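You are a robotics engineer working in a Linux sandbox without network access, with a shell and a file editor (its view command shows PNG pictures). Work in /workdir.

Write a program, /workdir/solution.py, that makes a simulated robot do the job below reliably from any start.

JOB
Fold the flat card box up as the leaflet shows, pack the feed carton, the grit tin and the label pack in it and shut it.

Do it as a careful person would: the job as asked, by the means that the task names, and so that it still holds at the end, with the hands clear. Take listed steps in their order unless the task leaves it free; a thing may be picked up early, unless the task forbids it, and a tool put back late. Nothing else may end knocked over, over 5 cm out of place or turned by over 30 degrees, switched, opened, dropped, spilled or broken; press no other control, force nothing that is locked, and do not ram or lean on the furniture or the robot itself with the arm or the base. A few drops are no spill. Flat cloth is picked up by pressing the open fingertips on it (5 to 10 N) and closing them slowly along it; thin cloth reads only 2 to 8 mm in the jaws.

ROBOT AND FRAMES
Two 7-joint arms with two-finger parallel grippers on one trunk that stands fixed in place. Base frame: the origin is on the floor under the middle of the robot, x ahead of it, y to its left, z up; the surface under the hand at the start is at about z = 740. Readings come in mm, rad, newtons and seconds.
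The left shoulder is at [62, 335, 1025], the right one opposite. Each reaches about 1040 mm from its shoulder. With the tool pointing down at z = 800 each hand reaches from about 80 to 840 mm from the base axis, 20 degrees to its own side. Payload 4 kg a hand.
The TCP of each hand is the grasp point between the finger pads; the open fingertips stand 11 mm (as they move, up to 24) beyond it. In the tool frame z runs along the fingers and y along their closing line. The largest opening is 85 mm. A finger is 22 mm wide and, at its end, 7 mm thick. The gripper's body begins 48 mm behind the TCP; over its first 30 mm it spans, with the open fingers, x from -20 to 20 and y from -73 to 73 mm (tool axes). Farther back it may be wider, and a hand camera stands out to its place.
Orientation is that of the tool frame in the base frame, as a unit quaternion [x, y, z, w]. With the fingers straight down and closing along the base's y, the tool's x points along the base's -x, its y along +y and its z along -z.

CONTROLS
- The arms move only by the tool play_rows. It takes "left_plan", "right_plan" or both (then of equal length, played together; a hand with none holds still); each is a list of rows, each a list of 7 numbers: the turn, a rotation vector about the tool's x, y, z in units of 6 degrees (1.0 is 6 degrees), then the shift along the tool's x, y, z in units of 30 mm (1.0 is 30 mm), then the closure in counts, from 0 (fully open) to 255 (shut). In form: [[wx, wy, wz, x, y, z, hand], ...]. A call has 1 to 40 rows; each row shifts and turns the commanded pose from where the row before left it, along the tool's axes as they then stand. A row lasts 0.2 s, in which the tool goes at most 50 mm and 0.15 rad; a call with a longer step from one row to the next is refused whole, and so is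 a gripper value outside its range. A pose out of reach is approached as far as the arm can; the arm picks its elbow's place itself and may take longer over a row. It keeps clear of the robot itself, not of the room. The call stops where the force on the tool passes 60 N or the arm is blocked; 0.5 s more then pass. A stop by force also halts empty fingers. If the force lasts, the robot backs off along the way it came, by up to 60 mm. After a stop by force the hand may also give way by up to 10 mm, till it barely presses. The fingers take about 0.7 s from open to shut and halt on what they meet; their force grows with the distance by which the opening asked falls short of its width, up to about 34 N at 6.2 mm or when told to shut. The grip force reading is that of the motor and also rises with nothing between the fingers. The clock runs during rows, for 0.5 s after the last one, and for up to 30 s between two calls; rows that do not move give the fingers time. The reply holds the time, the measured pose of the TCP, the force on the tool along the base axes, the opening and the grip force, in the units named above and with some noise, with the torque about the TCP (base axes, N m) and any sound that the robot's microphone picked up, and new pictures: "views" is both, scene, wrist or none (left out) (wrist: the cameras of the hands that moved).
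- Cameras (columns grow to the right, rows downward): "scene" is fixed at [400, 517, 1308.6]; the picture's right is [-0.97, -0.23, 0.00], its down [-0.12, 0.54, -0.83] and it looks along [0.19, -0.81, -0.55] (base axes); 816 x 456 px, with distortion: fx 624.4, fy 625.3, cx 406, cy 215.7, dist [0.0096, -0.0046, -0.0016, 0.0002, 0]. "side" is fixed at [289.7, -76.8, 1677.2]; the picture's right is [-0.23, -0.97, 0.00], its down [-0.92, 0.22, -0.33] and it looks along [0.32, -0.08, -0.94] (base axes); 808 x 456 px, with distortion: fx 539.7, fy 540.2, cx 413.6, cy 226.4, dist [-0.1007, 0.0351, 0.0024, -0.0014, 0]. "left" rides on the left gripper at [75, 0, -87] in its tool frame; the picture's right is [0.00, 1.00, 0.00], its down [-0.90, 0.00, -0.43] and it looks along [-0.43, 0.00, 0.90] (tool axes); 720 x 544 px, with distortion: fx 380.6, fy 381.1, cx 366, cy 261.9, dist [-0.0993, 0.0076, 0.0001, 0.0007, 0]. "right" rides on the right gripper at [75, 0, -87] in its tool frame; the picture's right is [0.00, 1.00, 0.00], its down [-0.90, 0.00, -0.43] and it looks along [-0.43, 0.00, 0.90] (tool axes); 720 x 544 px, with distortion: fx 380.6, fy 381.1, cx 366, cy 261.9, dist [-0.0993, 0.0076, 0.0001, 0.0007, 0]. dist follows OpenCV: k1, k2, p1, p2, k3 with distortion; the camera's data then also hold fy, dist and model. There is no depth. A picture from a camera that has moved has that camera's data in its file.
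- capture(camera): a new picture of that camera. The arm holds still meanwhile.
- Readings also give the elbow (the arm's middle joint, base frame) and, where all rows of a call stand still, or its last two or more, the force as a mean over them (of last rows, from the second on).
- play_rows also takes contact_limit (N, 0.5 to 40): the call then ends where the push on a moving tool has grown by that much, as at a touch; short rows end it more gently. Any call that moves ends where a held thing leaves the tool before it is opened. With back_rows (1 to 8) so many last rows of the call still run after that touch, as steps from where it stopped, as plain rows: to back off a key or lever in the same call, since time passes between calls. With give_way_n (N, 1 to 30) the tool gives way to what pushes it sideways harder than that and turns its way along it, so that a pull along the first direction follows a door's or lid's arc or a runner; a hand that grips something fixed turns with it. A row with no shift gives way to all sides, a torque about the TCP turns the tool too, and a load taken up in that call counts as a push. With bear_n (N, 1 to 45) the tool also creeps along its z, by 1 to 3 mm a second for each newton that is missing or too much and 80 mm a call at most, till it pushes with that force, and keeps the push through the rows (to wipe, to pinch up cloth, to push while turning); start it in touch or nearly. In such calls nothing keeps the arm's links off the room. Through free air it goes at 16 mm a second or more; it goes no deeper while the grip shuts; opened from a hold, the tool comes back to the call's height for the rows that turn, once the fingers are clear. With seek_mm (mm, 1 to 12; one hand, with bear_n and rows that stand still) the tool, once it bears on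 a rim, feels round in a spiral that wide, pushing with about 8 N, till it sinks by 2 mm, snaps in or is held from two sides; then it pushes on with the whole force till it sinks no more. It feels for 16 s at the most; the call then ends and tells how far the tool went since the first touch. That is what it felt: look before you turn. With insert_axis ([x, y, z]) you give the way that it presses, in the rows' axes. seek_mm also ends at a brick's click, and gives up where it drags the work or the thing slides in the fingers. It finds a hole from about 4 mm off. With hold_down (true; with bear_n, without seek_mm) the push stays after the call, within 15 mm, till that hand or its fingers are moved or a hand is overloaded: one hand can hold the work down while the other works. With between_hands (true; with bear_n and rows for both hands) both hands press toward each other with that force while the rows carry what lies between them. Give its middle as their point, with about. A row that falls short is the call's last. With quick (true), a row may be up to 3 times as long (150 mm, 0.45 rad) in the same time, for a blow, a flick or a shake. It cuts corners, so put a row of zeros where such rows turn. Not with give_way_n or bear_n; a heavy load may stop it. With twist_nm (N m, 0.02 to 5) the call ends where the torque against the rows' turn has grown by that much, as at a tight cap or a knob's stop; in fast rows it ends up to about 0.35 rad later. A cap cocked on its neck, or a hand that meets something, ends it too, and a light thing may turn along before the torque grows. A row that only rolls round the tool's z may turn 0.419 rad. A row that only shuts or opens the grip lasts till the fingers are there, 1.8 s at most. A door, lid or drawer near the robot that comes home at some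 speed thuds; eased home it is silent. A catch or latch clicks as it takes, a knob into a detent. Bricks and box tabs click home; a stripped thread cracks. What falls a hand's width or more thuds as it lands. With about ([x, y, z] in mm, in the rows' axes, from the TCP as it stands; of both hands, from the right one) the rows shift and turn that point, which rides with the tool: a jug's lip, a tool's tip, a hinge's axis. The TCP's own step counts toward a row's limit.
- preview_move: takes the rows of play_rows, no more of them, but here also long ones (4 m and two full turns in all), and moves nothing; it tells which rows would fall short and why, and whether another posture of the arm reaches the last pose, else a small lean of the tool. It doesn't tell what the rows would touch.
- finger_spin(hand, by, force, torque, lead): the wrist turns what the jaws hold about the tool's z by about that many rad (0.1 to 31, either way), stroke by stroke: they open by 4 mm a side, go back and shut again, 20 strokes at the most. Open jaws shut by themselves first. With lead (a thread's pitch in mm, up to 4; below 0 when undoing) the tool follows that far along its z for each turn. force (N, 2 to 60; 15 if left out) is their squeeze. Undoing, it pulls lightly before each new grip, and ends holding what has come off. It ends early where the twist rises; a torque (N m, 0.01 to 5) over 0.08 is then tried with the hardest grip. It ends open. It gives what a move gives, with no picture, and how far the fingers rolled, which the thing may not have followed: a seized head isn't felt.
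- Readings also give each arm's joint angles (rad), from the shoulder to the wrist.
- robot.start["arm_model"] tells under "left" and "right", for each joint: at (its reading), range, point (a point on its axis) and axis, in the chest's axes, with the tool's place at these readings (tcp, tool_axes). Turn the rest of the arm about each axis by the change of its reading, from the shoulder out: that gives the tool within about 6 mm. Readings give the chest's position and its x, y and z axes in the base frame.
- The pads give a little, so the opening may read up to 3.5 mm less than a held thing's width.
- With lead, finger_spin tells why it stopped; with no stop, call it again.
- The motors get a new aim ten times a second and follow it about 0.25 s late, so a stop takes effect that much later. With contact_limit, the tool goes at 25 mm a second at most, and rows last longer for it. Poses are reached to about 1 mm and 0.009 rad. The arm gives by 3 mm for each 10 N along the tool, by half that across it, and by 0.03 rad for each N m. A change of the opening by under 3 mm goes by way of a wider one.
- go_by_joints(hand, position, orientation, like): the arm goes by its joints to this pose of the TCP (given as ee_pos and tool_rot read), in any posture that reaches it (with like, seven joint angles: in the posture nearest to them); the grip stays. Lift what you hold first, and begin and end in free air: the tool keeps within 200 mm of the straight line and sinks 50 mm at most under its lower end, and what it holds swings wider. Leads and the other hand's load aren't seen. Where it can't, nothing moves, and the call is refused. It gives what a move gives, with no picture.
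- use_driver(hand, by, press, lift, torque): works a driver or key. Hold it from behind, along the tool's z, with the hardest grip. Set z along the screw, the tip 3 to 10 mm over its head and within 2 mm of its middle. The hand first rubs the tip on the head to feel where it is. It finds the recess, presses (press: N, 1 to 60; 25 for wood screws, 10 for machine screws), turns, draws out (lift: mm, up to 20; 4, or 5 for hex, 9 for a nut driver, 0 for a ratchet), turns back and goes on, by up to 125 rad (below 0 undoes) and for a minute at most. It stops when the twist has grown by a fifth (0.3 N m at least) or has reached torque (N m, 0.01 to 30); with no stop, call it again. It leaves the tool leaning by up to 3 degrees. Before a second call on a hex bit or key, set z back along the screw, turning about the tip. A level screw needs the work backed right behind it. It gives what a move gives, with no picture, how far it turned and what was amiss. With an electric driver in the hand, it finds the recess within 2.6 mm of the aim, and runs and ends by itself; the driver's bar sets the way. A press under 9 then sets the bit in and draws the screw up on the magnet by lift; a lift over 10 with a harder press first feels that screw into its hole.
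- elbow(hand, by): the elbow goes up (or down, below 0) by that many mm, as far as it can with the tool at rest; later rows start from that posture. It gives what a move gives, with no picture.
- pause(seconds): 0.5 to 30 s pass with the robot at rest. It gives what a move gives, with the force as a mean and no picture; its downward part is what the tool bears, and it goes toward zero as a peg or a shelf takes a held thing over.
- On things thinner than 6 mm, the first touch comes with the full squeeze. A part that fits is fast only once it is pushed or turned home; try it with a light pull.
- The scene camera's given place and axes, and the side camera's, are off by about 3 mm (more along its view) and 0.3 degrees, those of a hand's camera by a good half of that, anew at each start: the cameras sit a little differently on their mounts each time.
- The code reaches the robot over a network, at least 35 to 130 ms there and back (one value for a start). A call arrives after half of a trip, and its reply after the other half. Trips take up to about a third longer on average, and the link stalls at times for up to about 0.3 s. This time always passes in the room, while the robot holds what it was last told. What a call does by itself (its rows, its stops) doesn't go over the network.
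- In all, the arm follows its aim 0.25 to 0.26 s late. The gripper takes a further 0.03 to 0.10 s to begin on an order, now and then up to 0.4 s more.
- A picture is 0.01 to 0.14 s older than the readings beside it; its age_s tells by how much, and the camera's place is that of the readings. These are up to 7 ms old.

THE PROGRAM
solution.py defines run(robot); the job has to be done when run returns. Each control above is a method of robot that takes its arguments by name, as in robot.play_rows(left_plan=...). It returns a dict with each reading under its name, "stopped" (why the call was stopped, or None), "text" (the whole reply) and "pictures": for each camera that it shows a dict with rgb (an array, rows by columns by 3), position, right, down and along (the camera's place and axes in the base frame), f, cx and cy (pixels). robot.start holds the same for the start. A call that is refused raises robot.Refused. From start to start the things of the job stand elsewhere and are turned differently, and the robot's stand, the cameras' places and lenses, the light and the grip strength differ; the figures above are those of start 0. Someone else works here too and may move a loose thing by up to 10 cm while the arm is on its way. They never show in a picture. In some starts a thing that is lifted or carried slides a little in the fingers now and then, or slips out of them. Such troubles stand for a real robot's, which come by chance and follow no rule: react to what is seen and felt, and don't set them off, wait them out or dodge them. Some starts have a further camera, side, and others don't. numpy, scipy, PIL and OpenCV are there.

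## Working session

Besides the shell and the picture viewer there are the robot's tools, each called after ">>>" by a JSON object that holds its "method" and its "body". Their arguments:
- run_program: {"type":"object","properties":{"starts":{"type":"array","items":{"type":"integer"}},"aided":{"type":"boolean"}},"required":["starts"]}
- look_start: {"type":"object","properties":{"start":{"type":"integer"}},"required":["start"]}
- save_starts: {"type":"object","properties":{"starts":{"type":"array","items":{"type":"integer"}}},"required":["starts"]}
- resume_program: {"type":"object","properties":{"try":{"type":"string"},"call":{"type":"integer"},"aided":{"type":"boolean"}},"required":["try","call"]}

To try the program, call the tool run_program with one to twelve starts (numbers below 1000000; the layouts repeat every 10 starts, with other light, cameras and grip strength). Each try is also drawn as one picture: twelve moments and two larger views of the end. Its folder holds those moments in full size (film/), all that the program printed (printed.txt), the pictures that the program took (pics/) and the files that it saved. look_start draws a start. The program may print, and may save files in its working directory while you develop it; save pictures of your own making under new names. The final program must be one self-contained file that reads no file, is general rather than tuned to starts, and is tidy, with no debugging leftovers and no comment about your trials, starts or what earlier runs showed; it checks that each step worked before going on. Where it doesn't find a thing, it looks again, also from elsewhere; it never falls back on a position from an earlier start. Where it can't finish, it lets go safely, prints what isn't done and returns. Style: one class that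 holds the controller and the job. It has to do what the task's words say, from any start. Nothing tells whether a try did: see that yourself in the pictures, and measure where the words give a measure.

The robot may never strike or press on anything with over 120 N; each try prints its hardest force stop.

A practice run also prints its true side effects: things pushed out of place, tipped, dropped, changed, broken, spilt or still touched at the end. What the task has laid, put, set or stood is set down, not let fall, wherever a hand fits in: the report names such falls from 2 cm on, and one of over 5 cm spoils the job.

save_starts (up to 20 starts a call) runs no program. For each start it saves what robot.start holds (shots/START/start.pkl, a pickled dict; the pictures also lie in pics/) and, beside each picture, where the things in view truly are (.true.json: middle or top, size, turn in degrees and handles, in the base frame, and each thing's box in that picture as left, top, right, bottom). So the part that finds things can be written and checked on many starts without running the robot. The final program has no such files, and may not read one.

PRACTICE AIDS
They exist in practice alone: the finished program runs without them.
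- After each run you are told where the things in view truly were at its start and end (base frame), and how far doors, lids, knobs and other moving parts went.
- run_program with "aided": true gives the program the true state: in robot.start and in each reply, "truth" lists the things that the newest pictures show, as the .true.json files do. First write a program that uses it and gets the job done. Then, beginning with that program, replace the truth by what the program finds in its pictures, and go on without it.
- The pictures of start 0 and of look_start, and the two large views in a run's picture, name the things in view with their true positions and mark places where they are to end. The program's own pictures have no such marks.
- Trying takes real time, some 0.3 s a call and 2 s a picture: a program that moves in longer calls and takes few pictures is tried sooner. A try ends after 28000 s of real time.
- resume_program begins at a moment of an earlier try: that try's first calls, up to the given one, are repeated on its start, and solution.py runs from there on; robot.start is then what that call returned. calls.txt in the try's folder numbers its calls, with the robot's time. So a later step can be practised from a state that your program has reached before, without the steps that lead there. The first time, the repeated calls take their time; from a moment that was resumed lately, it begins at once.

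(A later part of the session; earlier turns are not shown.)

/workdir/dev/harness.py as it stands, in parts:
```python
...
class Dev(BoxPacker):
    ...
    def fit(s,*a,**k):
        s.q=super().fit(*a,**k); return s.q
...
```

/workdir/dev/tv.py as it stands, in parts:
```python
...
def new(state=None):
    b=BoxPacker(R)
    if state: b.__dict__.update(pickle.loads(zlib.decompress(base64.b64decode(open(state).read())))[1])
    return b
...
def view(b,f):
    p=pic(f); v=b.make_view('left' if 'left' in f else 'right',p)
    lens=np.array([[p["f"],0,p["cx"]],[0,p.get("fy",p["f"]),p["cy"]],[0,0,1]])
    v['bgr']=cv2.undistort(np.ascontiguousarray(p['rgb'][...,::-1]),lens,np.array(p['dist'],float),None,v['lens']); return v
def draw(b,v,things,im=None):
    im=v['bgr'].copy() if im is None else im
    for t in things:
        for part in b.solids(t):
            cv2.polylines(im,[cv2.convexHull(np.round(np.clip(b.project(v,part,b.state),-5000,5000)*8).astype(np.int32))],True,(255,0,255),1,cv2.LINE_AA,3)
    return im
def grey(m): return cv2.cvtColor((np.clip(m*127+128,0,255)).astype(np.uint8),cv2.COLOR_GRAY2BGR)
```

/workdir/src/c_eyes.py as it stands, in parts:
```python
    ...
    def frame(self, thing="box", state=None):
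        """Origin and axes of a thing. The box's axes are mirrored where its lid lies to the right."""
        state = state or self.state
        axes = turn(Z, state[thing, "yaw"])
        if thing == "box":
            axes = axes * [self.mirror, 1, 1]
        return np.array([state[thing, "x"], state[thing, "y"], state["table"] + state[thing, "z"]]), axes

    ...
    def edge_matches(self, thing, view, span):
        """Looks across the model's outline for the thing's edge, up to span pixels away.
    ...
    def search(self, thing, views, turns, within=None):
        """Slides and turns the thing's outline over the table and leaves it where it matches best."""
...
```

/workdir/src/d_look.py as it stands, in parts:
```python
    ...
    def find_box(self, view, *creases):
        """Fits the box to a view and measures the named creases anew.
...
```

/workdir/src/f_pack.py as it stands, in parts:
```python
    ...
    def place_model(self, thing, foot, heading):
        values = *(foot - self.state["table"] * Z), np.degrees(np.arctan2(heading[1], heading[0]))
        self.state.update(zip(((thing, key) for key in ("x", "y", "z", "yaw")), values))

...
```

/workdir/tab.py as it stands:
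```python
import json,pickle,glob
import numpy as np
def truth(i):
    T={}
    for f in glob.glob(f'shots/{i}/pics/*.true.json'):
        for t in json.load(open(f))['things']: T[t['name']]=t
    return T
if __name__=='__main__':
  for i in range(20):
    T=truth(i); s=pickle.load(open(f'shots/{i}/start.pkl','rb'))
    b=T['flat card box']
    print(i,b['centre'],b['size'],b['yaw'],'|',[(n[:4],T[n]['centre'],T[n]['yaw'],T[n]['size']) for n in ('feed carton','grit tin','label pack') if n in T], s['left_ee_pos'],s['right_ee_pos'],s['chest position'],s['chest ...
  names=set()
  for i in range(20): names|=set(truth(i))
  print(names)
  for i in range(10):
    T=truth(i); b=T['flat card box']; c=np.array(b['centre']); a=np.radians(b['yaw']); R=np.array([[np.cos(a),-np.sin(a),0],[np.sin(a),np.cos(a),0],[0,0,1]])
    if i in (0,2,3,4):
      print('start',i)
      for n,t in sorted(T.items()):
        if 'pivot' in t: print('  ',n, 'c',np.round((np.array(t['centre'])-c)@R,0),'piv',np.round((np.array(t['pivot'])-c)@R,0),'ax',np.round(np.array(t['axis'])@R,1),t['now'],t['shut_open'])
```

```bash
cd /workdir; cat src/f_pack.py src/g_shut.py src/h_job.py; cat build.py; cat dev/harness.py; cat dev/ed.py
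```

```text
    # ------------------------------------------------------------------ packing

    @staticmethod
    def gripping(foot, heading, pitch, roll, gap):
        """The pose of jaws round a thing that lies along a heading, as low as their lean allows."""
        along = down(roll, pitch) @ np.array([heading, np.cross(Z, heading), Z])
        return Pose(foot + (1.5 + 11 * abs(sin(pitch)) + (gap / 2 + 7) * abs(sin(roll))) * Z, along, heading, gap)

    def taking(self, thing, grasp, slack):
        """The pose round a thing where it lies, with the jaws so much wider than it."""
        (origin, axes), (foot, turned) = self.frame(), self.frame(thing)
        heading = turn(Z, grasp.spin) @ turned[:, 0]
        return self.gripping((foot - origin) @ axes, heading @ axes, grasp.pitch, grasp.roll, ITEMS[thing][1] + slack)

    def putting(self, thing, grasp, slack):
        """The pose round a thing where it is let go in the box. By the tin, the jaws turn clear of the label pack."""
        x, y = SPOTS[thing]
        heading = turn(Z, -10 if thing == "grit tin" else 0) @ X
        return self.gripping(point(x, max(y, FINGER_ROOM), CARD), heading, grasp.pitch, grasp.roll / 2, ITEMS[thing][1] + slack)

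    def choose_grasp(self, thing):
        """The most upright grasp that has room at the thing and reaches both the thing and the box."""
        is_round = thing == "grit tin"
        grasps = itertools.product(HANDS, range(0, 360, 15 if is_round else 180),
                                   range(-20, 21 if is_round else 31, 5), [0] if is_round else range(-20, 21, 4))
        options, heights = [], {margin: self.heights(["box", *self.found - {thing}], margin) for margin in (2, 8)}
        for grasp in itertools.starmap(Grasp, grasps):
            take, put = self.taking(thing, grasp, 16), self.putting(thing, grasp, 0)
            spare = min(self.spare_reach(grasp.hand, shifted(pose, lift * Z)) for pose in (take, put) for lift in (0, CARRY))
            if take.camera[0] > -0.5 and spare > -8:
                across = abs(self.state[thing, "y"] - SHOULDERS[grasp.hand][1])
                awkward = abs(grasp.pitch) + 3 * abs(grasp.roll) - 15 * take.camera[0] + across / 20
                options += [(awkward - min(spare, 15) - 3 * margin, margin, grasp) for margin in heights]
        for _, margin, grasp in sorted(options):
            if self.is_clear(gripper_points(self.taking(thing, grasp, 16)) + 2 * Z, heights[margin]):
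                return grasp
        return None

    def hover(self, thing):
        """Brings a hand over a thing, following it where it has been moved, and gives the grasp."""
        for _ in range(4):
            grasp = self.choose_grasp(thing)
            if not grasp:
                self.make_room("packing")
                self.find(thing)
                continue
            take = self.taking(thing, grasp, 16)
            self.park(*set(HANDS) - {grasp.hand})
            view = self.view_from(grasp.hand, shifted(take, -80 * take.along), 130)
            if not self.locate(thing, [view], 140):
                self.find(thing)
                continue
            seen = self.taking(thing, grasp, 16)
            if np.linalg.norm(seen.tip - take.tip) < 12 and seen.camera @ take.camera > cos(12):
                return grasp
        raise Setback("no hand gets round it")

    def pick_up(self, thing, grasp):
        hand, width = grasp.hand, ITEMS[thing][1]
        take = self.taking(thing, grasp, 16)
        self.move(hand, shifted(take, -28 * take.along))
        if self.move(hand, take, contact_limit=5):
            if self.here(hand).tip[2] > take.tip[2] + 6:
                raise Setback("the fingers came down on something")
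            self.state[thing, "z"] += self.here(hand).tip[2] - take.tip[2] + 2
        self.move(hand, *[self.taking(thing, grasp, 4)] * 2)
        self.set_gap(hand, width - 7)
        if not width - 5 < self.reading[hand + "_finger_gap"] < width + 6:
            raise Setback("the jaws haven't got it")

    def set_down(self, thing, grasp):
        """Carries the held thing over its spot, allows for how it sits in the jaws, and lowers it till it touches."""
        hand, (origin, axes) = grasp.hand, self.frame()
        take, put = self.taking(thing, grasp, -7), self.putting(thing, grasp, -7)
        grip = put.tip[2] - CARD
        self.move(hand, shifted(take, CARRY * Z), shifted(take, CARRY * Z + (put.tip - take.tip) * [0.3, 0.3, 0]), step=25, carrying=True)
        target = put
        for _ in range(3):
            self.move(hand, shifted(target, CARRY * Z), step=25, carrying=True)
            held, heading = origin + axes @ (self.here(hand).tip - grip * Z), axes @ put.camera
            self.place_model(thing, held, heading)
            target = put
            if self.fit(thing, [self.view(hand)], spans=(24, 12, 6, 3)) > 0.5:
                target = shifted(put, (held - self.frame(thing)[0]) @ axes * [1, 1, 0])
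            self.move(hand, shifted(target, CARRY * Z), shifted(target, 26 * Z), step=20, carrying=True)
            self.move(hand, shifted(target, -8 * Z), contact_limit=3, carrying=True)
            if self.here(hand).tip[2] < target.tip[2] + 11:
                break
        self.place_model(thing, origin + axes @ (put.tip - grip * Z), axes @ put.camera)
        rest = shifted(self.here(hand), 0.5 * Z)._replace(gap=ITEMS[thing][1] + 10)
        self.move(hand, rest, rest, rest, shifted(rest, -28 * rest.along), step=15)

    def place_model(self, thing, foot, heading):
        values = *(foot - self.state["table"] * Z), np.degrees(np.arctan2(heading[1], heading[0]))
        self.state.update(zip(((thing, key) for key in ("x", "y", "z", "yaw")), values))

    def push_to_spot(self, thing, grasp):
        """Pushes a thing toward the front wall with the back of the shut fingers."""
        behind = shifted(self.putting(thing, grasp._replace(roll=0), 0)._replace(gap=0), (ITEMS[thing][1] / 2 + 7) * Y + 1.5 * Z)
        start = shifted(behind, 8 * Y)
        self.move(grasp.hand, *[shifted(start, -28 * start.along)] * 3)
        self.move(grasp.hand, start, shifted(behind, (SPOTS[thing][1] - FINGER_ROOM) * Y), contact_limit=6)
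        self.move(grasp.hand, shifted(self.here(grasp.hand), 5 * Y), shifted(behind, -50 * behind.along), step=20)

    def lies_inside(self, thing):
        """Looks whether a thing lies in the box, near its spot and clear of the flap's way."""
        self.park(*HANDS)
        view, before = self.look(self.back), dict(self.state)
        origin, axes = self.frame()
        self.place_model(thing, origin + CARD * Z, axes[:, 0])
        if not self.locate(thing, [view], 85):
            self.state = before
            return False
        self.found.discard(thing)
        corners = (self.solids(thing, as_seen=False)[0] - origin) @ axes
        return (np.abs(corners[:, 0]).max() < 76 and corners[:, 1].min() > -56
                and np.linalg.norm(corners.mean(axis=0)[:2] - SPOTS[thing]) < 12)

    def pack(self, thing):
        self.let_go()
        if self.lies_inside(thing):
            return
        grasp = self.hover(thing)
        self.pick_up(thing, grasp)
        try:
            self.set_down(thing, grasp)
        except Setback:
            if self.reading[grasp.hand + "_finger_gap"] > ITEMS[thing][1] - 5:
                self.move(grasp.hand, shifted(self.here(grasp.hand), -self.here(grasp.hand).tip[2] * Z), contact_limit=3)
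            self.state[thing, "z"] = 0
            raise
        if SPOTS[thing][1] < FINGER_ROOM:
            self.push_to_spot(thing, grasp)
        if not self.lies_inside(thing):
            raise Setback("it doesn't lie at its spot")

    # ------------------------------------------------------------------ shutting

    def raise_lid(self):
        """Swings lid and back wall up by the flap, so that they stay high enough to reach under."""
        hand = self.back
        self.make_room("lid")
        self.hold_front_wall(62, 20)
        self.look(hand, "back wall", "flap")
        start, flap = self.state["back wall"], self.state["flap"]

        def at(wall, bend, distance=19, gap=0):
            spot, normal = on_lid(wall, 0, distance, bend)
            return Pose(spot - CARD / 2 * normal, -ray(wall + bend), X, gap)

        self.travel(hand, at(start, flap, 90, 30), 150)
        self.move(hand, at(start, flap, 19, 30), step=25)
        self.set_gap(hand, 0)
        self.move(hand, *[shifted(at(wall, flap - wall / 3), ray(wall)) for wall in np.linspace(start + 5, 80, 10)], step=20)
        self.note(self.robot.pause(seconds=10))
        self.move(hand, *[at(wall, flap - wall / 3 + 0.3 * (80 - wall)) for wall in (70, 60, 45)], step=20)
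        self.set_gap(hand, 30)
        self.move(hand, at(45, flap - 5, 90, 30), step=20)
        self.state["back wall"] = 34
        self.look(hand, "back wall")
        if self.state["back wall"] < 24:
            raise Setback("it lies too flat")

    @staticmethod
    def leaning_on(spot, normal, lean):
        """The pose of shut fingers that touch a surface with that edge of their tips which is nearest to it."""
        return Pose(spot + 7 * np.tanh(4 * ray(lean) @ normal) * ray(lean), down(lean))

    def swing_lid_over(self):
        """Pushes back wall and lid over from behind, and frees the front hand."""
        self.hold_front_wall(62, 20)
        self.travel(self.back, Pose(point(0, 280, 45), down(-60)), 200)
        self.state.update({"back wall": 50, "lid": 38})
        way = ((14, 0, 60), (25, 0, 64), (35, 0, 66), (45, 0, 66), (55, 0, 65), (65, 3, 62), (75, 10, 60),
               (82, 20, 55), (86, 32, 55), (88, 45, 55), (89, 56, 55))
        self.move(self.back, *[self.leaning_on(*on_lid(wall, lid, 92), -lean) for wall, lid, lean in way], step=15)
        self.holder = None
        self.move(self.front, self.here(self.front), Pose(point(0, -72, 64), down(62)), Pose(point(0, -100, 66), down(62)), step=12)
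        self.move(self.back, self.leaning_on(*on_lid(90, 63, 92), -55), step=15)

    def tuck_flap(self):
        """Takes lid and flap between the jaws, bends the flap in, and leads it down behind the front wall."""
        def on_top(lid, from_edge=18):
            return on_lid(90, lid, 133 - from_edge)[0] + 3 * Y

        def astride(lid, flap, from_edge=18, down_flap=26):
            return self.jaws_between(on_lid(90, lid, down_flap, flap)[0] + 3 * Y, on_top(lid, from_edge))

        def work(*poses):
            self.move(self.front, *[pose for pose in poses for _ in range(2)], step=8)

        first = shifted(astride(63, 45), -3 * Y)
        self.move(self.front, Pose(point(0, -115, 90), down(50)), Pose(point(0, -90, 150), down(15), X, first.gap))
        self.move(self.front, *[shifted(first, point(0, -5, 25))] * 2, first, step=15)
        self.move(self.back, *[Pose(point(0, y, z), down(-50)) for y, z in ((10, 125), (95, 100), (92, 40))])
        self.move(self.back, self.leaning_on(point(0, 71, 40), Y, -50), step=6)
        work(*[shifted(astride(63, flap), -3 * Y) for flap in (60, 72)], *[astride(63, flap) for flap in range(84, 121, 12)])
        work(astride(66, 122), astride(69, 122), astride(72, 120, 19, 24), astride(75, 114, 20, 21), astride(78, 106, 21, 18))
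        work(*[self.jaws_between(point(0, y, z), on_top(78, 22)) for y, z in ((-70, 60), (-80, 56))])
        for lid in (81, 85, 87.5):
            work(self.jaws_between(point(0, -80, 56 - 1.2 * (lid - 77)), on_top(lid, 24)))
            if self.force(self.front)[2] > 7:
                raise Setback("the flap has come down on the front wall")
        clear = shifted(self.here(self.front), 3 * Z)._replace(gap=65)
        self.move(self.front, clear, clear, clear, shifted(clear, 40 * Z), step=15)
        self.move(self.back, Pose(point(0, 100, 50), down(-45)), Pose(point(0, 130, 150), down(-45)))

    def shut_lid(self):
        self.swing_lid_over()
        self.tuck_flap()
        self.park(*HANDS)
        self.state.update({"back wall": 90, "lid": 90, "flap": 90})
        self.look(self.front, "back wall+lid", "lid")
        if self.state["back wall"] + self.state["lid"] < 168:
            self.state["flap"] = 58
            raise Setback("it has sprung open")

    # ------------------------------------------------------------------ the job

    def steps(self):
        """The job's steps in their order: what each does, its method and that method's arguments."""
        steps = [("finding the box and the things", self.survey)]
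        steps += [(f"folding the {name} side", self.fold_side, name) for name in ("near", "far")]
        steps += [(f"folding the {name} front ear", self.fold_ear, name, "front") for name in ("near", "far")]
        steps += [("folding the inner wall", self.fold_inner_wall), ("locking the front wall", self.fold_front_wall)]
        steps += [(f"folding the {name} back ear", self.fold_ear, name, "back") for name in ("near", "far")]
        steps += [(f"folding the {name} wing", self.fold_wing, name) for name in ("far", "near")]
        steps += [("folding the lid's flap", self.fold_flap)]
        steps += [(f"packing the {thing}", self.pack, thing) for thing in ITEMS]
        return steps + [("raising the lid", self.raise_lid), ("shutting the lid", self.shut_lid)]

    def attempt(self, name, method, *arguments):
        """Tries a step a few times, taking the hands away after each setback."""
        for _ in range(4):
            try:
                method(*arguments)
                return True
            except (Setback, self.robot.Refused) as setback:
                print(f"Setback in {name}: {setback}")
                self.retreat()
        return False

    def run(self):
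        steps = self.steps()
        while steps and self.attempt(*steps[0]):
            steps.pop(0)
        print("Not done: " + "; ".join(step[0] for step in steps) if steps else "The box is folded, packed and shut.")


def run(robot):
    BoxPacker(robot).run()
import sys,glob
# build.py [final] [state=path] [until=name] [extra=file]
o=dict(a.split('=',1) if '=' in a else (a,1) for a in sys.argv[1:])
s=''.join(open(f).read() for f in sorted(glob.glob('/workdir/src/*.py')))
if 'final' not in o:
    s+=open('/workdir/dev/harness.py').read()+f"\nSTATE={open(o['state']).read() if 'state' in o else ''!r}\nUNTIL={o.get('until','')!r}\n"
    if 'extra' in o: s+=open(o['extra']).read()
open('/workdir/solution.py','w').write(s); compile(s,'solution.py','exec'); print(len(s.split('\n')),'lines')


# ---------------------------------------------------------------- DEV HARNESS
import pickle, base64, zlib, time, traceback
np.set_printoptions(precision=1, suppress=True, linewidth=220)
class Spy:
    def __init__(s, r): s._r=r; s.start=r.start; s.Refused=r.Refused; s.n=0; s.truth={}; s.log=open('log.txt','w'); s.take(r.start); s.t=0
    def take(s, r):
        for t in r.get('truth') or []: s.truth[t['name']]=t
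    def __getattr__(s, k):
        f=getattr(s._r,k)
        def g(**kw):
            s.n+=1; r=f(**kw); s.take(r); s.t=r.get('t',s.t)
            for l in r['text'].split('\n'):
                if l and not l.startswith(('t:','left_','right_','chest','left joints','right joints')) and k!='capture': s.say('   !',l[:160])
            return r
        return g
    def say(s,*a): print(s.n,*a,file=s.log,flush=True)
PEEK=('fold_front_wall','pinch_low','press_tabs','raise_lid','swing_lid_over','tuck_flap','work','set_down','push_to_spot')
class Dev(BoxPacker):
    def tname(s,p):
        p=p.replace('near','left' if s.mirror>0 else 'right').replace('far','right' if s.mirror>0 else 'left').replace('wing','lid wing')
        return 'flat card box '+('lid flap' if p=='flap' else p)
    def report(s,tag):
        T=s.robot.truth; S=s.state; out=''
        if 'flat card box' in T:
            t=T['flat card box']; e=(s.frame()[0]-t['centre'])@s.frame()[1]
            out+=f" err {e[0]:.1f} {e[1]:.1f} yaw {(S['box','yaw']-t['yaw']+180)%360-180:.1f}"
        for p in PANELS:
            t=T.get(s.tname(p),{}).get('now')
            if S[p]>3 or (t or 0)>3: out+=f" {''.join(w[0] for w in p.split())}{'l' if p=='flap' else ''}={S[p]:.0f}"+(f"/{t:.0f}" if t is not None else '')
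        s.robot.say(tag,np.array([S['box',k] for k in ('x','y','yaw')]),out)
    def fit(s,*a,**k):
        s.q=super().fit(*a,**k); return s.q
    def find_box(s,v,*c):
        r=super().find_box(v,*c); s.report(f"look {v['hand'][0]} {c} {r} q{s.q:.2f}"); return r
    def locate(s,thing,*a,**k):
        s.q=-1; r=super().locate(thing,*a,**k); S=s.state; t=s.robot.truth.get(thing)
        s.robot.say('locate',thing,r,f'q{s.q:.2f}',np.array([S[thing,k] for k in ('x','y','z','yaw')]),t and (t['centre'],t['yaw'],t.get('tilt')),(s.frame(thing)[0]-s.frame()[0])@s.frame()[1]); return r
    def follow(s,hand,goals,*a,**k):
        import sys
        f=sys._getframe(1)
        while f.f_code.co_name in ('move','follow','set_gap'): f=f.f_back
        try: return super().follow(hand,goals,*a,**k)
        finally:
            if goals:
                o=[h for h in HANDS if h!=hand][0]
                s.robot.say(f"  {f.f_code.co_name} {hand[0]} tip{s.here(hand).tip} d{(s.measured(hand)[0]-goals[-1][0])@s.frame()[1]} F{s.force(hand)} g{s.reading[hand+'_finger_gap']}"+(f" oF{s.force(o)}" if s.holder and s.holder[0]==o else ''))
                if f.f_code.co_name in PEEK and s.robot.truth: s.peek(f.f_code.co_name)
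    def peek(s,who):
        old=s.robot.truth; s.robot.truth={}; s.robot.capture(camera='side' if 'side' in s.robot.start['pictures'] else 'scene'); T=s.robot.truth; s.robot.truth={**old,**T}; O,A=s.frame()
        out=''
        for p in (('front wall','wall top','inner wall') if 'wall' in who or who in('press_tabs','pinch_low') else ('back wall','lid','flap') if who in('raise_lid','swing_lid_over','tuck_flap','work') else ()):
            out+=f" {p[0]}={T.get(s.tname(p),{}).get('now')}"
        for n in ['flat card box']+([] if out else list(ITEMS)):
            if n in T: out+=f" {n[:2]}{(np.array(T[n]['centre'])-O)@A} y{(T[n]['yaw']-s.state['box','yaw']+90)%180-90:.0f} t{T[n].get('tilt')}"
        s.robot.say('        truth',out)
    def choose_grasp(s,thing):
        g=super().choose_grasp(thing); s.robot.say('grasp',g); return g
    def set_down(s,thing,g):
        fit=s.fit
        def f(*a,**k):
            b=s.frame(thing)[0]; q=fit(*a,**k); s.robot.say('inhand',f'{q:.2f}',(s.frame(thing)[0]-b)@s.frame()[1]); return q
        s.fit=f
        try: super().set_down(thing,g)
        finally: del s.fit
    def choose_place(s,stage):
        p=super().choose_place(stage)
        s.robot.say('place',stage,p); return p
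    def attempt(s,name,method,*a):
        d={k:v for k,v in s.__dict__.items() if k not in('robot','reading')}
        open(f'state_{s.robot.n:04d}.txt','w').write(base64.b64encode(zlib.compress(pickle.dumps((name,d)))).decode())
        s.robot.say('=====',name,f'{s.robot.t:.0f}s')
        r=super().attempt(name,method,*a); s.report('end')
        if name.startswith('finding'): s.robot.say('cal',s.state['table'],[np.array([s.state[h,i]*(1 if i<3 else 10) for i in range(6)]) for h in HANDS]); cv2.imwrite('relief.png',np.dstack([s.ground*255,np.clip(s.heights(['box',*s.found],0)*3,0,255),s.relief]).astype(np.uint8))
        return r
    def retreat(s):
        s.robot.say('RETREAT',traceback.format_exc()[-200:].split('\n')[-2]); print('  at call',s.robot.n); super().retreat()
    def steps(s):
        st=super().steps(); names=[x[0] for x in st]
        a=names.index(s.first) if getattr(s,'first',None) else 0
        b=[i for i,n in enumerate(names) if UNTIL and UNTIL in n]
        return st[a:b[0]+1 if b else None]
def run(robot):
    d=Dev(Spy(robot))
    if STATE:
        name,dd=pickle.loads(zlib.decompress(base64.b64decode(STATE))); d.__dict__.update(dd); d.first=name
    t=time.process_time()
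    w=time.time(); d.run(); print('calls',d.robot.n,'t',d.robot.t,'cpu',round(time.process_time()-t),'wall',round(time.time()-w))
def sub(f,a,b,n=1):
    f='/workdir/'+(f if '/' in f else 'src/'+f); s=open(f).read(); assert s.count(a)==n,(f,a,s.count(a)); open(f,'w').write(s.replace(a,b))
def between(f,a,b,new):
    f='/workdir/'+(f if '/' in f else 'src/'+f); s=open(f).read(); i=s.index(a); j=s.index(b,i+1) if b else len(s); open(f,'w').write(s[:i]+new+s[j:])
```

```bash
cd /workdir; ls runs/ | tail -12; ls runs/052_start1; for s in 1 2; do echo "== $s"; awk '/===== packing the label/{p=1} p' runs/052_start$s/log.txt | cut -c1-200 | head -60; done
```

```text
050_start1
051_start1
052_start0
052_start1
052_start2
052_start3
052_start4
052_start5
052_start6
052_start7
052_start8
052_start9
calls.txt
film
film.png
log.txt
pics
printed.txt
relief.png
solution.py
state_0000.txt
state_0016.txt
state_0036.txt
state_0048.txt
state_0054.txt
state_0060.txt
state_0072.txt
state_0120.txt
state_0133.txt
state_0139.txt
state_0170.txt
state_0184.txt
state_0198.txt
== 1
198 ===== packing the label pack 443s
199   let_go r tip[  0.2 159.1  23.8] d[-0.4 -0.7  0.7] F[-0.1 -0.2 -0.4] g0.0
200   travel r tip[ -67.7 -168.8  196.7] d[0.3 1.2 1.7] F[ 0.7 -0.8  0.2] g0.0
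201 look l () True q1.00 [521.  -45.3   0.2]  err 0.0 -0.3 yaw 0.2 fw=90/90 wt=85/79 iw=95/100 fl=56/56 ns=90/89 nfe=90/90 nbe=93/93 nw=93/92 fs=90/89 ffe=90/90 fbe=93/94 fw=91/91
201 locate label pack False q-1.00 [521.  -45.3   3.    0.2] ([724.0, -26.0, 749.0], -91.0, 0) [0. 0. 3.]
201 grasp Grasp(hand='right', spin=180, pitch=15, roll=0)
202   travel r tip[204.5  -0.1  81.1] d[ 0.1 -0.2 -0.5] F[-0.6  0.1 -0.7] g42.1
203 locate label pack True q0.62 [725.3 -26.6   0.  -90.7] ([724.0, -26.0, 749.0], -91.0, 0) [204.3  18.1   0. ]
204   pick_up r tip[202.9  10.3  31.7] d[-1.3 -0.5  0.3] F[ 0.4 -0.   0.5] g42.1
205   pick_up r tip[203.8  18.4   3.9] d[-0.5  0.4 -0.4] F[ 0.2 -0.2 -0.2] g42.1
206   pick_up r tip[203.4  17.6   4.3] d[-0.9 -0.4  0. ] F[-0.1  0.7 -0.2] g29.6
207   pick_up r tip[203.4  18.    3.9] d[-0.9 -0.3  0.1] F[-0.3  0.4  0.2] g25.9
208   set_down r tip[147.3   8.5  64. ] d[-0.8  0.4 -0.3] F[-0.5  0.  -0.4] g25.9
209         truth  fl[-0.   0.3  1.8] y-0 t0 la[147.    8.9  68.8] y90 t0 gr[188.7 260.8   8.8] y13 t0 fe[243.4 152.6   8.8] y61 t0
210   set_down r tip[ 16.  -14.7  68.4] d[-1.   0.3  1.1] F[-0.9  0.5 -0.6] g25.9
211         truth  fl[-0.   0.3  1.8] y-0 t0 la[ 15.9 -14.8  73.8] y1 t0 gr[188.7 260.8   8.8] y13 t0 fe[243.4 152.6   8.8] y61 t0
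212 inhand 0.72 [ 0.7 -1.4  0. ]
213   set_down r tip[ 15.9 -12.1  35.1] d[-0.4  1.5  1.7] F[-0.1 -0.2  0.1] g25.9
214         truth  fl[-0.   0.3  1.8] y-0 t0 la[ 16.9 -12.8  39.8] y1 t0 gr[188.7 260.8   8.8] y13 t0 fe[243.4 152.6   8.8] y61 t0
215    ! stopped in row 1 (right hand): the force on the tool changed by as much as was asked; the commanded pose now lies on the row's line, as far along as the tool go
215   set_down r tip[ 15.2 -13.4   6.7] d[-1.1  0.2  7.4] F[-0.7  0.   1.4] g25.9
216         truth  fl[-0.   0.3  0.8] y-0 t0 la[ 15.9 -13.8  11.8] y1 t0 gr[188.7 260.8   8.8] y13 t0 fe[243.4 152.6   8.8] y61 t0
217   set_down r tip[  8.2 -13.9  33.7] d[ 0.3 -0.4 -0.6] F[ 0.2 -0.3 -0.1] g36.0
218         truth  fl[-0.   0.3  0.8] y-0 t0 la[ 15.9 -13.8  11.8] y1 t0 gr[188.7 260.8   8.8] y13 t0 fe[243.4 152.6   8.8] y61 t0
219   push_to_spot r tip[11.1 12.3 36.1] d[ 1.4 -0.7  0.2] F[-0.5  0.3  0.4] g0.0
220         truth  fl[-0.   0.3  0.8] y-0 t0 la[ 15.9 -13.8  11.8] y1 t0 gr[188.7 260.8   8.8] y13 t0 fe[243.4 152.6   8.8] y61 t0
221   push_to_spot r tip[ 18.3 -15.    8. ] d[ 1.3 -0.1 -0.8] F[-0.4  1.3 -0.4] g0.0
222         truth  fl[-0.   0.3  0.8] y-0 t0 la[ 16.8 -40.8  11.8] y1 t0 gr[188.7 260.8   8.8] y13 t0 fe[243.4 152.6   8.8] y61 t0
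223   push_to_spot r tip[ 4.1  6.  57.2] d[0.  1.  0.1] F[-0.6 -0.5 -1.3] g0.0
224         truth  fl[-0.   0.3  0.8] y-0 t0 la[ 16.8 -40.8  11.8] y1 t0 gr[188.7 260.8   8.8] y13 t0 fe[243.4 152.6   8.8] y61 t0
225   travel r tip[ -66.7 -170.3  195. ] d[ 1.3 -0.3 -0. ] F[0.1 0.2 0. ] g0.0
226 look l () True q1.00 [521.  -45.3   0.2]  err 0.0 -0.3 yaw 0.2 fw=90/90 wt=85/79 iw=95/100 fl=56/56 ns=90/89 nfe=90/90 nbe=93/93 nw=93/92 fs=90/89 ffe=90/90 fbe=93/94 fw=91/91
226 locate label pack False q0.00 [521.  -45.3   3.    0.2] ([538.0, -86.0, 752.0], -179.0, 0) [0. 0. 3.]
226 RETREAT <run_path>.Setback: it doesn't lie at its spot
227   retreat l tip[-77.9 260.4 222.2] d[0.  0.1 0. ] F[ 0.4  0.4 -0.6] g0.0
228   travel l tip[-67.9 250.1 193.4] d[ 0.   0.  -1.6] F[ 0.6 -0.5 -0.6] g0.0
229   retreat r tip[ -77.2 -177.   220.4] d[-0.7  2.1 -1.5] F[ 0.2  0.5 -0.6] g0.0
230   travel r tip[ -68.7 -169.   193.3] d[-0.7  1.  -1.7] F[ 0.2  0.2 -0.3] g0.0
231 look l () True q1.00 [520.9 -45.1   0.2]  err -0.1 -0.1 yaw 0.2 fw=90/90 wt=85/79 iw=95/100 fl=56/56 ns=90/89 nfe=90/90 nbe=93/93 nw=93/92 fs=90/89 ffe=90/90 fbe=93/94 fw=91/91
231 locate label pack False q0.00 [520.9 -45.1   3.    0.2] ([538.0, -86.0, 752.0], -179.0, 0) [0. 0. 3.]
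231 grasp Grasp(hand='right', spin=0, pitch=0, roll=-8)
232   travel r tip[15.2 -3.8 86.4] d[-1.9  0.3 -1.2] F[ 0.1 -0.4  0.4] g42.1
233 locate label pack True q0.86 [537.9 -86.9   3.    1.2] ([538.0, -86.0, 752.0], -179.0, 0) [ 16.8 -41.9   3. ]
233 grasp None
233 place packing None
234   travel r tip[ -68.6 -169.7  192.4] d[-0.6  0.2 -2.6] F[ 0.2 -0.8 -0.2] g0.0
235   travel l tip[-35.2 245.4 271. ] d[1.  0.3 0. ] F[ 0.1  0.6 -0.7] g0.0
236 locate label pack True q0.62 [538.3 -89.5   3.    1.3] ([538.0, -86.0, 752.0], -179.0, 0) [ 17.2 -44.5   3. ]
236 grasp None
236 place packing None
237 locate label pack True q0.60 [537.7 -89.7   3.    1.2] ([538.0, -86.0, 752.0], -179.0, 0) [ 16.6 -44.7   3. ]
237 grasp None
237 place packing None
238 locate label pack True q0.64 [537.8 -89.6   3.    1.3] ([538.0, -86.0, 752.0], -179.0, 0) [ 16.7 -44.6   3. ]
238 RETREAT <run_path>.Setback: no hand gets round it
239   retreat l tip[-53.6 245.4 295.7] d[-0.8 -0.1  0.4] F[ 0.6  0.4 -0.2] g0.0
240   travel l tip[-67.1 248.2 195. ] d[ 0.8 -1.9 -0. ] F[ 0.4 -0.5 -0.2] g0.0
241   retreat r tip[ -77.5 -178.6  218.2] d[ 0.8  0.1 -1.2] F[-0.  -0.4 -0.4] g0.0
242   travel r tip[ -67.1 -169.6  193.7] d[ 0.9  0.4 -1.3] F[0.  0.1 0.2] g0.0
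243 look l () True q1.00 [521.  -45.    0.2]  err -0.0 -0.0 yaw 0.2 fw=90/90 wt=85/79 iw=95/100 fl=57/56 ns=90/89 nfe=90/90 nbe=93/93 nw=93/92 fs=90/89 ffe=90/90 fbe=93/94 fw=91/91
== 2
263 ===== packing the label pack 528s
264    ! stops so far: 1
264   let_go l tip[  0.8 161.2  21.3] d[ 0.7 -0.9 -2.2] F[0.4 0.5 0.1] g0.0
265    ! stops so far: 1
265   travel l tip[ -67.5 -170.   195.2] d[ 0.5 -0.   0.2] F[ 0.6 -0.7  0.2] g0.0
266 look r () True q1.00 [621.1 -13.  180.3]  err 0.1 -0.0 yaw 0.3 fw=90/89 wt=85/86 iw=95/93 fl=59/58 ns=90/91 nfe=90/90 nbe=93/93 nw=93/92 fs=90/90 ffe=90/90 fbe=93/92 fw=93/91
266 locate label pack False q-1.00 [621.1 -13.    3.    0.3] ([832.0, 28.0, 749.0], 89.0, 0) [0. 0. 3.]
266 grasp Grasp(hand='left', spin=0, pitch=15, roll=-20)
267    ! stops so far: 1
267   travel l tip[185.6 -62.6  83.6] d[-1.  -1.9 -2.9] F[ 0.3  0.5 -0.6] g41.7
268 locate label pack True q1.00 [831.9  28.5   0.  -91.2] ([832.0, 28.0, 749.0], 89.0, 0) [211.  -40.3   0. ]
269    ! stops so far: 1
269   pick_up l tip[200.8 -49.1  38. ] d[-1.2 -1.4 -1.3] F[ 0.2  0.3 -0.4] g41.7
270    ! stops so far: 1
270   pick_up l tip[211.9 -40.8  12.6] d[ 0.8 -0.5 -1.3] F[ 0.6  1.  -0.5] g41.7
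271    ! stops so far: 1
271   pick_up l tip[211.4 -40.7  11.7] d[ 0.3 -0.3 -0.2] F[0.5 0.3 0.6] g29.3
272    ! stops so far: 1
272   pick_up l tip[211.5 -40.5  11.2] d[ 0.3 -0.3 -0.1] F[-0.5  0.3  0.7] g28.8
273    ! stops so far: 1
273   set_down l tip[152.6 -32.5  70.9] d[-0.2  0.2  0.9] F[-1.5 -0.1 -0.8] g28.5
274         truth  fl[-0.1  0.   2.1] y-0 t0 la[152.1 -32.1  69.1] y88 t1 gr[ 154.1 -194.1    9.1] y-4 t0 fe[  49.  -178.7    9.1] y-81 t0
275    ! stops so far: 1
275   set_down l tip[ 17.8 -13.8  71.4] d[0.8 1.3 1.2] F[-0.   0.2 -0.5] g28.5
276         truth  fl[-0.1  0.   2.1] y-0 t0 la[ 18.  -12.9  69.1] y-1 t9 gr[ 154.1 -194.1    9.1] y-4 t0 fe[  49.  -178.7    9.1] y-81 t0
277 inhand 0.61 [0.5 2.6 0. ]
278    ! stops so far: 1
278   set_down l tip[ 16.2 -16.9  36. ] d[-0.5  0.8 -0.2] F[-0.   0.5 -0.5] g28.5
279         truth  fl[-0.1  0.   2.1] y-0 t0 la[ 17.  -15.9  34.1] y-1 t9 gr[ 154.1 -194.1    9.1] y-4 t0 fe[  49.  -178.7    9.1] y-81 t0
280    ! stops so far: 1
280    ! stopped in row 1 (left hand): the force on the tool changed by as much as was asked; the commanded pose now lies on the row's line, as far along as the tool got
280   set_down l tip[ 16.5 -18.3  15.9] d[-0.1 -0.6 13.7] F[0.3 0.8 0.9] g28.5
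281         truth  fl[-0.1  0.   1.1] y-0 t0 la[ 17.  -17.9  14.1] y-1 t8 gr[ 154.1 -194.1    9.1] y-4 t0 fe[  49.  -178.7    9.1] y-81 t0
282    ! stops so far: 1
282   set_down l tip[  8.9 -13.   42.4] d[-0.2  0.5 -0.6] F[-1.   0.5 -0.6] g35.8
283         truth  fl[-0.1  0.   1.1] y-0 t0 la[ 17.  -16.9  12.1] y-1 t0 gr[ 154.1 -194.1    9.1] y-4 t0 fe[  49.  -178.7    9.1] y-81 t0
284    ! stops so far: 1
284   push_to_spot l tip[10.4 12.8 35.7] d[ 0.7 -0.3 -0.2] F[-0.3 -0.7 -0.1] g0.0
285         truth  fl[-0.1  0.   1.1] y-0 t0 la[ 17.  -16.9  12.1] y-1 t0 gr[ 154.1 -194.1    9.1] y-4 t0 fe[  49.  -178.7    9.1] y-81 t0
286    ! stops so far: 1
286   push_to_spot l tip[ 19.  -14.2   9.7] d[2.1 0.8 0.9] F[-0.6 -0.  -0.3] g0.0
287         truth  fl[-0.1  0.   1.1] y-0 t0 la[ 19.2 -39.9  12.1] y-1 t0 gr[ 154.1 -194.1    9.1] y-4 t0 fe[  49.  -178.7    9.1] y-81 t0
288    ! stops so far: 1
288   push_to_spot l tip[ 3.8  4.6 58.3] d[-0.1 -0.4  1.2] F[ 0.3 -0.5  0.9] g0.0
289         truth  fl[-0.1  0.   1.1] y-0 t0 la[ 19.2 -39.9  12.1] y-1 t0 gr[ 154.1 -194.1    9.1] y-4 t0 fe[  49.  -178.7    9.1] y-81 t0
290    ! stops so far: 1
290   travel l tip[ -68.2 -171.5  194.7] d[-0.1 -1.5 -0.3] F[-0.3 -0.6  0.6] g0.0
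291 look r () True q1.00 [621.2 -12.8 180.3]  err 0.2 -0.2 yaw 0.3 fw=90/89 wt=85/86 iw=95/93 fl=59/58 ns=90/91 nfe=90/90 nbe=93/93 nw=93/92 fs=90/90 ffe=90/90 fbe=93/92 fw=93/91
291 locate label pack False q0.00 [621.2 -12.8   3.    0.3] ([640.0, 27.0, 752.0], 179.0, 0) [0. 0. 3.]
291 RETREAT <run_path>.Setback: it doesn't lie at its spot
292    ! stops so far: 1
292   retreat r tip[-78.  257.3 223.3] d[ 1.1 -0.6  0.8] F[0.6 0.4 0.2] g0.1
293    ! stops so far: 1
293   travel r tip[-68.2 248.8 193.1] d[-0.1 -1.3 -1.8] F[-1.1 -0.5 -0.2] g0.1
294    ! stops so far: 1
294   retreat l tip[ -78.2 -179.8  219.8] d[ 0.4  0.3 -1.6] F[-0.6  0.6 -0.1] g0.0
295    ! stops so far: 1
295   travel l tip[ -67.  -170.2  194.3] d[ 1.1 -0.3 -0.7] F[-0.1  0.5 -0.6] g0.0
296 look r () True q1.00 [621.2 -12.6 180.3]  err 0.2 -0.4 yaw 0.3 fw=90/89 wt=85/86 iw=95/93 fl=59/58 ns=90/91 nfe=90/90 nbe=93/93 nw=93/92 fs=90/90 ffe=90/90 fbe=93/92 fw=93/91
296 locate label pack False q0.00 [621.2 -12.6   3.    0.3] ([640.0, 27.0, 752.0], 179.0, 0) [0. 0. 3.]
```

```bash
cd /workdir; ls runs/052_start1/pics | tail -30; cat dev/tv.py; cat dev/mont.py
```

```text
267_left.json
267_left.png
269_right.json
269_right.png
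272_left.json
272_left.png
273_left.json
273_left.png
274_left.json
274_left.png
280_left.json
280_left.png
282_left.json
282_left.png
283_left.json
283_left.png
284_left.json
284_left.png
285_left.json
285_left.png
290_left.json
290_left.png
292_left.json
292_left.png
293_left.json
293_left.png
294_left.json
294_left.png
295_left.json
295_left.png
import sys,pickle,time,json,glob,base64,zlib; sys.path.insert(0,'.')
from tab import truth
exec(''.join(open(f).read() for f in sorted(glob.glob('src/*.py'))))
np.set_printoptions(precision=1,suppress=True,linewidth=200)
class R:
    start=pickle.load(open('shots/1/start.pkl','rb'))
def new(state=None):
    b=BoxPacker(R)
    if state: b.__dict__.update(pickle.loads(zlib.decompress(base64.b64decode(open(state).read())))[1])
    return b
def pic(f):
    p=json.load(open(f.replace('.png','.json'))); p=p.get('camera',p) if isinstance(p.get('camera'),dict) else p
    p['rgb']=cv2.imread(f)[...,::-1].copy(); return p
def view(b,f):
    p=pic(f); v=b.make_view('left' if 'left' in f else 'right',p)
    lens=np.array([[p["f"],0,p["cx"]],[0,p.get("fy",p["f"]),p["cy"]],[0,0,1]])
    v['bgr']=cv2.undistort(np.ascontiguousarray(p['rgb'][...,::-1]),lens,np.array(p['dist'],float),None,v['lens']); return v
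def draw(b,v,things,im=None):
    im=v['bgr'].copy() if im is None else im
    for t in things:
        for part in b.solids(t):
            cv2.polylines(im,[cv2.convexHull(np.round(np.clip(b.project(v,part,b.state),-5000,5000)*8).astype(np.int32))],True,(255,0,255),1,cv2.LINE_AA,3)
    return im
def grey(m): return cv2.cvtColor((np.clip(m*127+128,0,255)).astype(np.uint8),cv2.COLOR_GRAY2BGR)
import sys,cv2,numpy as np
# usage: mont.py out cols scale files...
out=sys.argv[1]; cols=int(sys.argv[2]); sc=float(sys.argv[3]); fs=sys.argv[4:]
ims=[]
for f in fs:
    crop=None
    if ':' in f: f,c=f.split(':'); crop=[int(x) for x in c.split(',')]
    im=cv2.imread(f)
    if crop: im=im[crop[1]:crop[3],crop[0]:crop[2]]
    im=cv2.resize(im,None,fx=sc,fy=sc,interpolation=cv2.INTER_CUBIC if sc>1 else cv2.INTER_AREA)
    cv2.putText(im,f.split('/')[-1],(5,15),0,0.5,(0,255,255),1); ims.append(im)
H=max(i.shape[0] for i in ims); W=max(i.shape[1] for i in ims)
ims=[cv2.copyMakeBorder(i,0,H-i.shape[0],0,W-i.shape[1],cv2.BORDER_CONSTANT) for i in ims]
while len(ims)%cols: ims.append(np.zeros_like(ims[0]))
cv2.imwrite(out,np.vstack([np.hstack(ims[i:i+cols]) for i in range(0,len(ims),cols)]))
```

```bash
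cd /workdir; ls runs/052_start1/pics/22[0-9]_left.png runs/052_start1/pics/23[0-9]*.png; cat > /tmp/a.py <<'E'
exec(open('dev/tv.py').read())
ims=[]
for run,st,f in (('052_start1','0198','226_left'),('052_start2','0263','291_right')):
    b=new(f'runs/{run}/state_{st}.txt')
    v=view(b,f'runs/{run}/pics/{f}.png')
    b.find_box(v)
    im=draw(b,v,['box'])
    ims.append(np.hstack([im,grey(v['maps']['label pack'])]))
cv2.imwrite('/tmp/o.png',np.vstack(ims))
E
python3 /tmp/a.py
```

```text
runs/052_start1/pics/232_left.png
runs/052_start1/pics/235_left.png
runs/052_start1/pics/238_right.pngls: cannot access 'runs/052_start1/pics/22[0-9]_left.png': No such file or directory
Traceback (most recent call last):
  File "/tmp/a.py", line 5, in <module>
    v=view(b,f'runs/{run}/pics/{f}.png')
  File "<string>", line 15, in view
  File "<string>", line 12, in pic
FileNotFoundError: [Errno 2] No such file or directory: 'runs/052_start1/pics/226_left.json'
```

View /tmp/o.png

```text
The path /tmp/o.png does not exist. Please provide a valid path.
```

```bash
cd /workdir; ls runs/052_start1/pics/*.png | xargs -n1 basename | tr '\n' ' '; echo; sed -n 195,245p runs/052_start1/calls.txt | cut -c1-120; cat runs/052_start1/printed.txt
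```

```text
000_left.png 000_right.png 000_scene.png 000_side.png 007_left.png 008_right.png 012_right.png 020_right.png 021_left.png 022_left.png 029_right.png 047_right.png 048_right.png 064_right.png 065_right.png 071_right.png 072_right.png 079_right.png 080_right.png 093_right.png 094_right.png 106_right.png 109_side.png 111_side.png 114_side.png 116_side.png 118_side.png 120_side.png 122_side.png 124_side.png 126_side.png 128_side.png 130_side.png 132_side.png 135_side.png 137_side.png 139_side.png 141_side.png 143_side.png 145_right.png 149_right.png 154_left.png 160_left.png 161_left.png 167_left.png 170_right.png 178_right.png 180_right.png 188_left.png 201_left.png 202_left.png 217_left.png 218_left.png 232_left.png 235_left.png 238_right.png 244_side.png 246_side.png 247_right.png 249_side.png 251_side.png 253_side.png 255_side.png 257_side.png 259_side.png 262_left.png 267_left.png 269_right.png 272_left.png 273_left.png 274_left.png 280_left.png 282_left.png 283_left.png 284_left.png 285_left.png 290_left.png 292_left.png 293_left.png 294_left.png 295_left.png 
195 435.1 s play_rows
196 438.3 s play_rows
197 443.1 s play_rows
198 443.2 s capture
199 445.6 s play_rows
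200 449.6 s play_rows
201 449.6 s capture
202 454.9 s play_rows
203 455.0 s capture
204 456.4 s play_rows
205 458.1 s play_rows
206 459.1 s play_rows
207 460.5 s play_rows
208 462.3 s play_rows
209 462.3 s capture
210 465.8 s play_rows
211 465.8 s capture
212 465.9 s capture
213 467.2 s play_rows
214 467.3 s capture
215 469.4 s play_rows
216 469.4 s capture
217 471.2 s play_rows
218 471.3 s capture
219 472.5 s play_rows
220 472.5 s capture
221 475.4 s play_rows
222 475.4 s capture
223 476.8 s play_rows
224 476.9 s capture
225 480.1 s play_rows
226 480.2 s capture
227 482.7 s play_rows
228 484.0 s play_rows
229 485.8 s play_rows
230 487.2 s play_rows
231 487.3 s capture
232 491.1 s play_rows
233 491.2 s capture
234 495.4 s play_rows
235 497.7 s play_rows
236 497.8 s capture
237 499.1 s capture
238 500.2 s capture
239 502.5 s play_rows
240 504.8 s play_rows
241 506.7 s play_rows
242 508.1 s play_rows
243 508.1 s capture
244 511.7 s play_rows
245 511.8 s capture
Setback in packing the label pack: it doesn't lie at its spot
  at call 226
Setback in packing the label pack: no hand gets round it
  at call 238
Setback in packing the label pack: no hand gets round it
  at call 248
Setback in packing the label pack: no hand gets round it
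  at call 258
Not done: packing the label pack; packing the grit tin; packing the feed carton; raising the lid; shutting the lid
calls 262 t 538.8 cpu 34 wall 1031
```

```bash
cd /workdir; ls runs/052_start2/pics/*.png | xargs -n1 basename | tail -22| tr '\n' ' '; cat > /tmp/a.py <<'E'
exec(open('dev/tv.py').read())
import os
ims=[]
for run,st in (('052_start1','0198'),('052_start2','0263')):
    fs=sorted(glob.glob(f'runs/{run}/pics/*.png')); i=max(k for k,f in enumerate(fs) if 'side' in f or 'scene' in f)
    b=new(f'runs/{run}/state_{st}.txt')
    v=view(b,fs[i+1])
    b.find_box(v)
    im=draw(b,v,['box'])
    ims.append(np.hstack([im,grey(v['maps']['label pack'])]))
cv2.imwrite('/tmp/o.png',np.vstack(ims))
E
python3 /tmp/a.py
```

```text
319_side.png 321_side.png 323_side.png 325_side.png 327_side.png 329_side.png 332_right.png 337_right.png 339_left.png 341_left.png 342_left.png 343_left.png 348_right.png 350_left.png 352_left.png 353_left.png 354_left.png 359_right.png 361_left.png 362_left.png 363_left.png 364_left.png 
```

View /tmp/o.png

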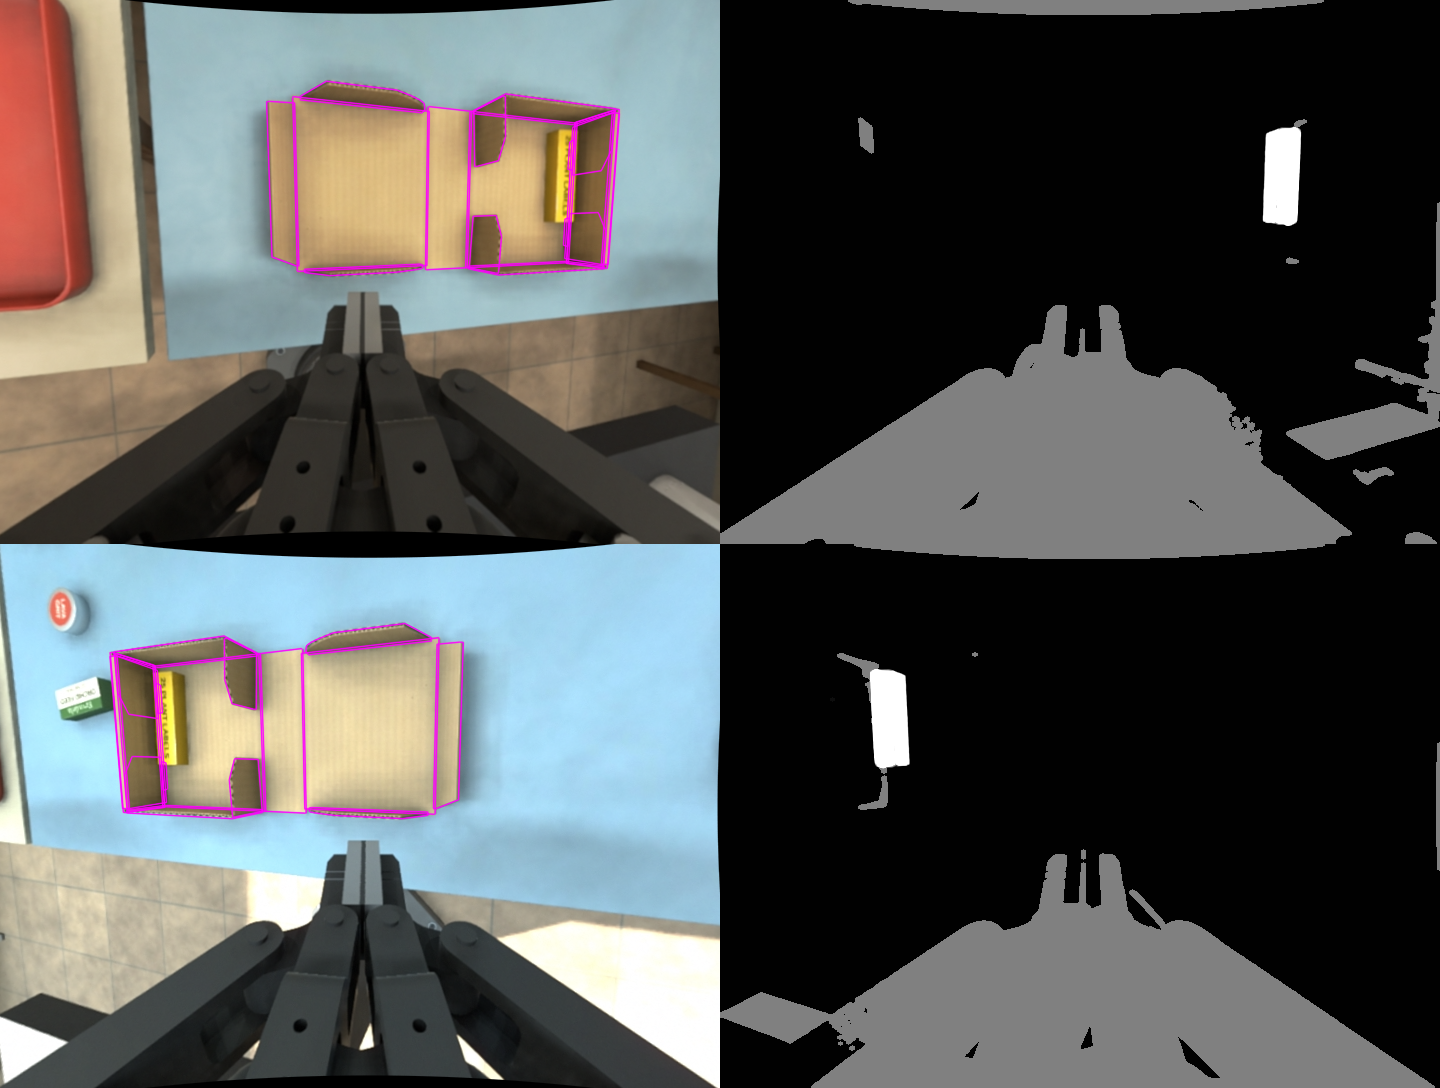

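```bash
cd /workdir; cat > /tmp/a.py <<'E'
exec(open('dev/tv.py').read())
import os
ims=[]
for run,st in (('052_start1','0198'),('052_start2','0263')):
    fs=sorted(glob.glob(f'runs/{run}/pics/*.png')); i=max(k for k,f in enumerate(fs) if 'side' in f or 'scene' in f)
    b=new(f'runs/{run}/state_{st}.txt')
    v=view(b,fs[i+1])
    b.find_box(v)
    t='label pack'
    o,a=b.frame(); b.place_model(t,o+3*Z,a[:,0])
    print(b.search(t,[v],range(-90,90,10),85), (b.frame(t)[0]-o)@a, b.state[t,'yaw'])
    im=draw(b,v,[t])
    for sp in (8,4,3):
        print(len(b.edge_matches(t,v,sp)[0]), b.fit(t,[v],spans=(sp,)), (b.frame(t)[0]-o)@a)
    ims.append(im)
cv2.imwrite('/tmp/o.png',np.hstack(ims))
E
python3 /tmp/a.py
```

```text
0.5379157066345215 [ 16.4 -23.2   3. ] 0.1519818481231032
9 0.0 [ 16.4 -23.2   3. ]
9 0.0 [ 16.4 -23.2   3. ]
9 0.0 [ 16.4 -23.2   3. ]
0.5538565516471863 [ 16.9 -22.2   3. ] 0.27686595103607375
9 0.0 [ 16.9 -22.2   3. ]
9 0.0 [ 16.9 -22.2   3. ]
9 0.0 [ 16.9 -22.2   3. ]
```

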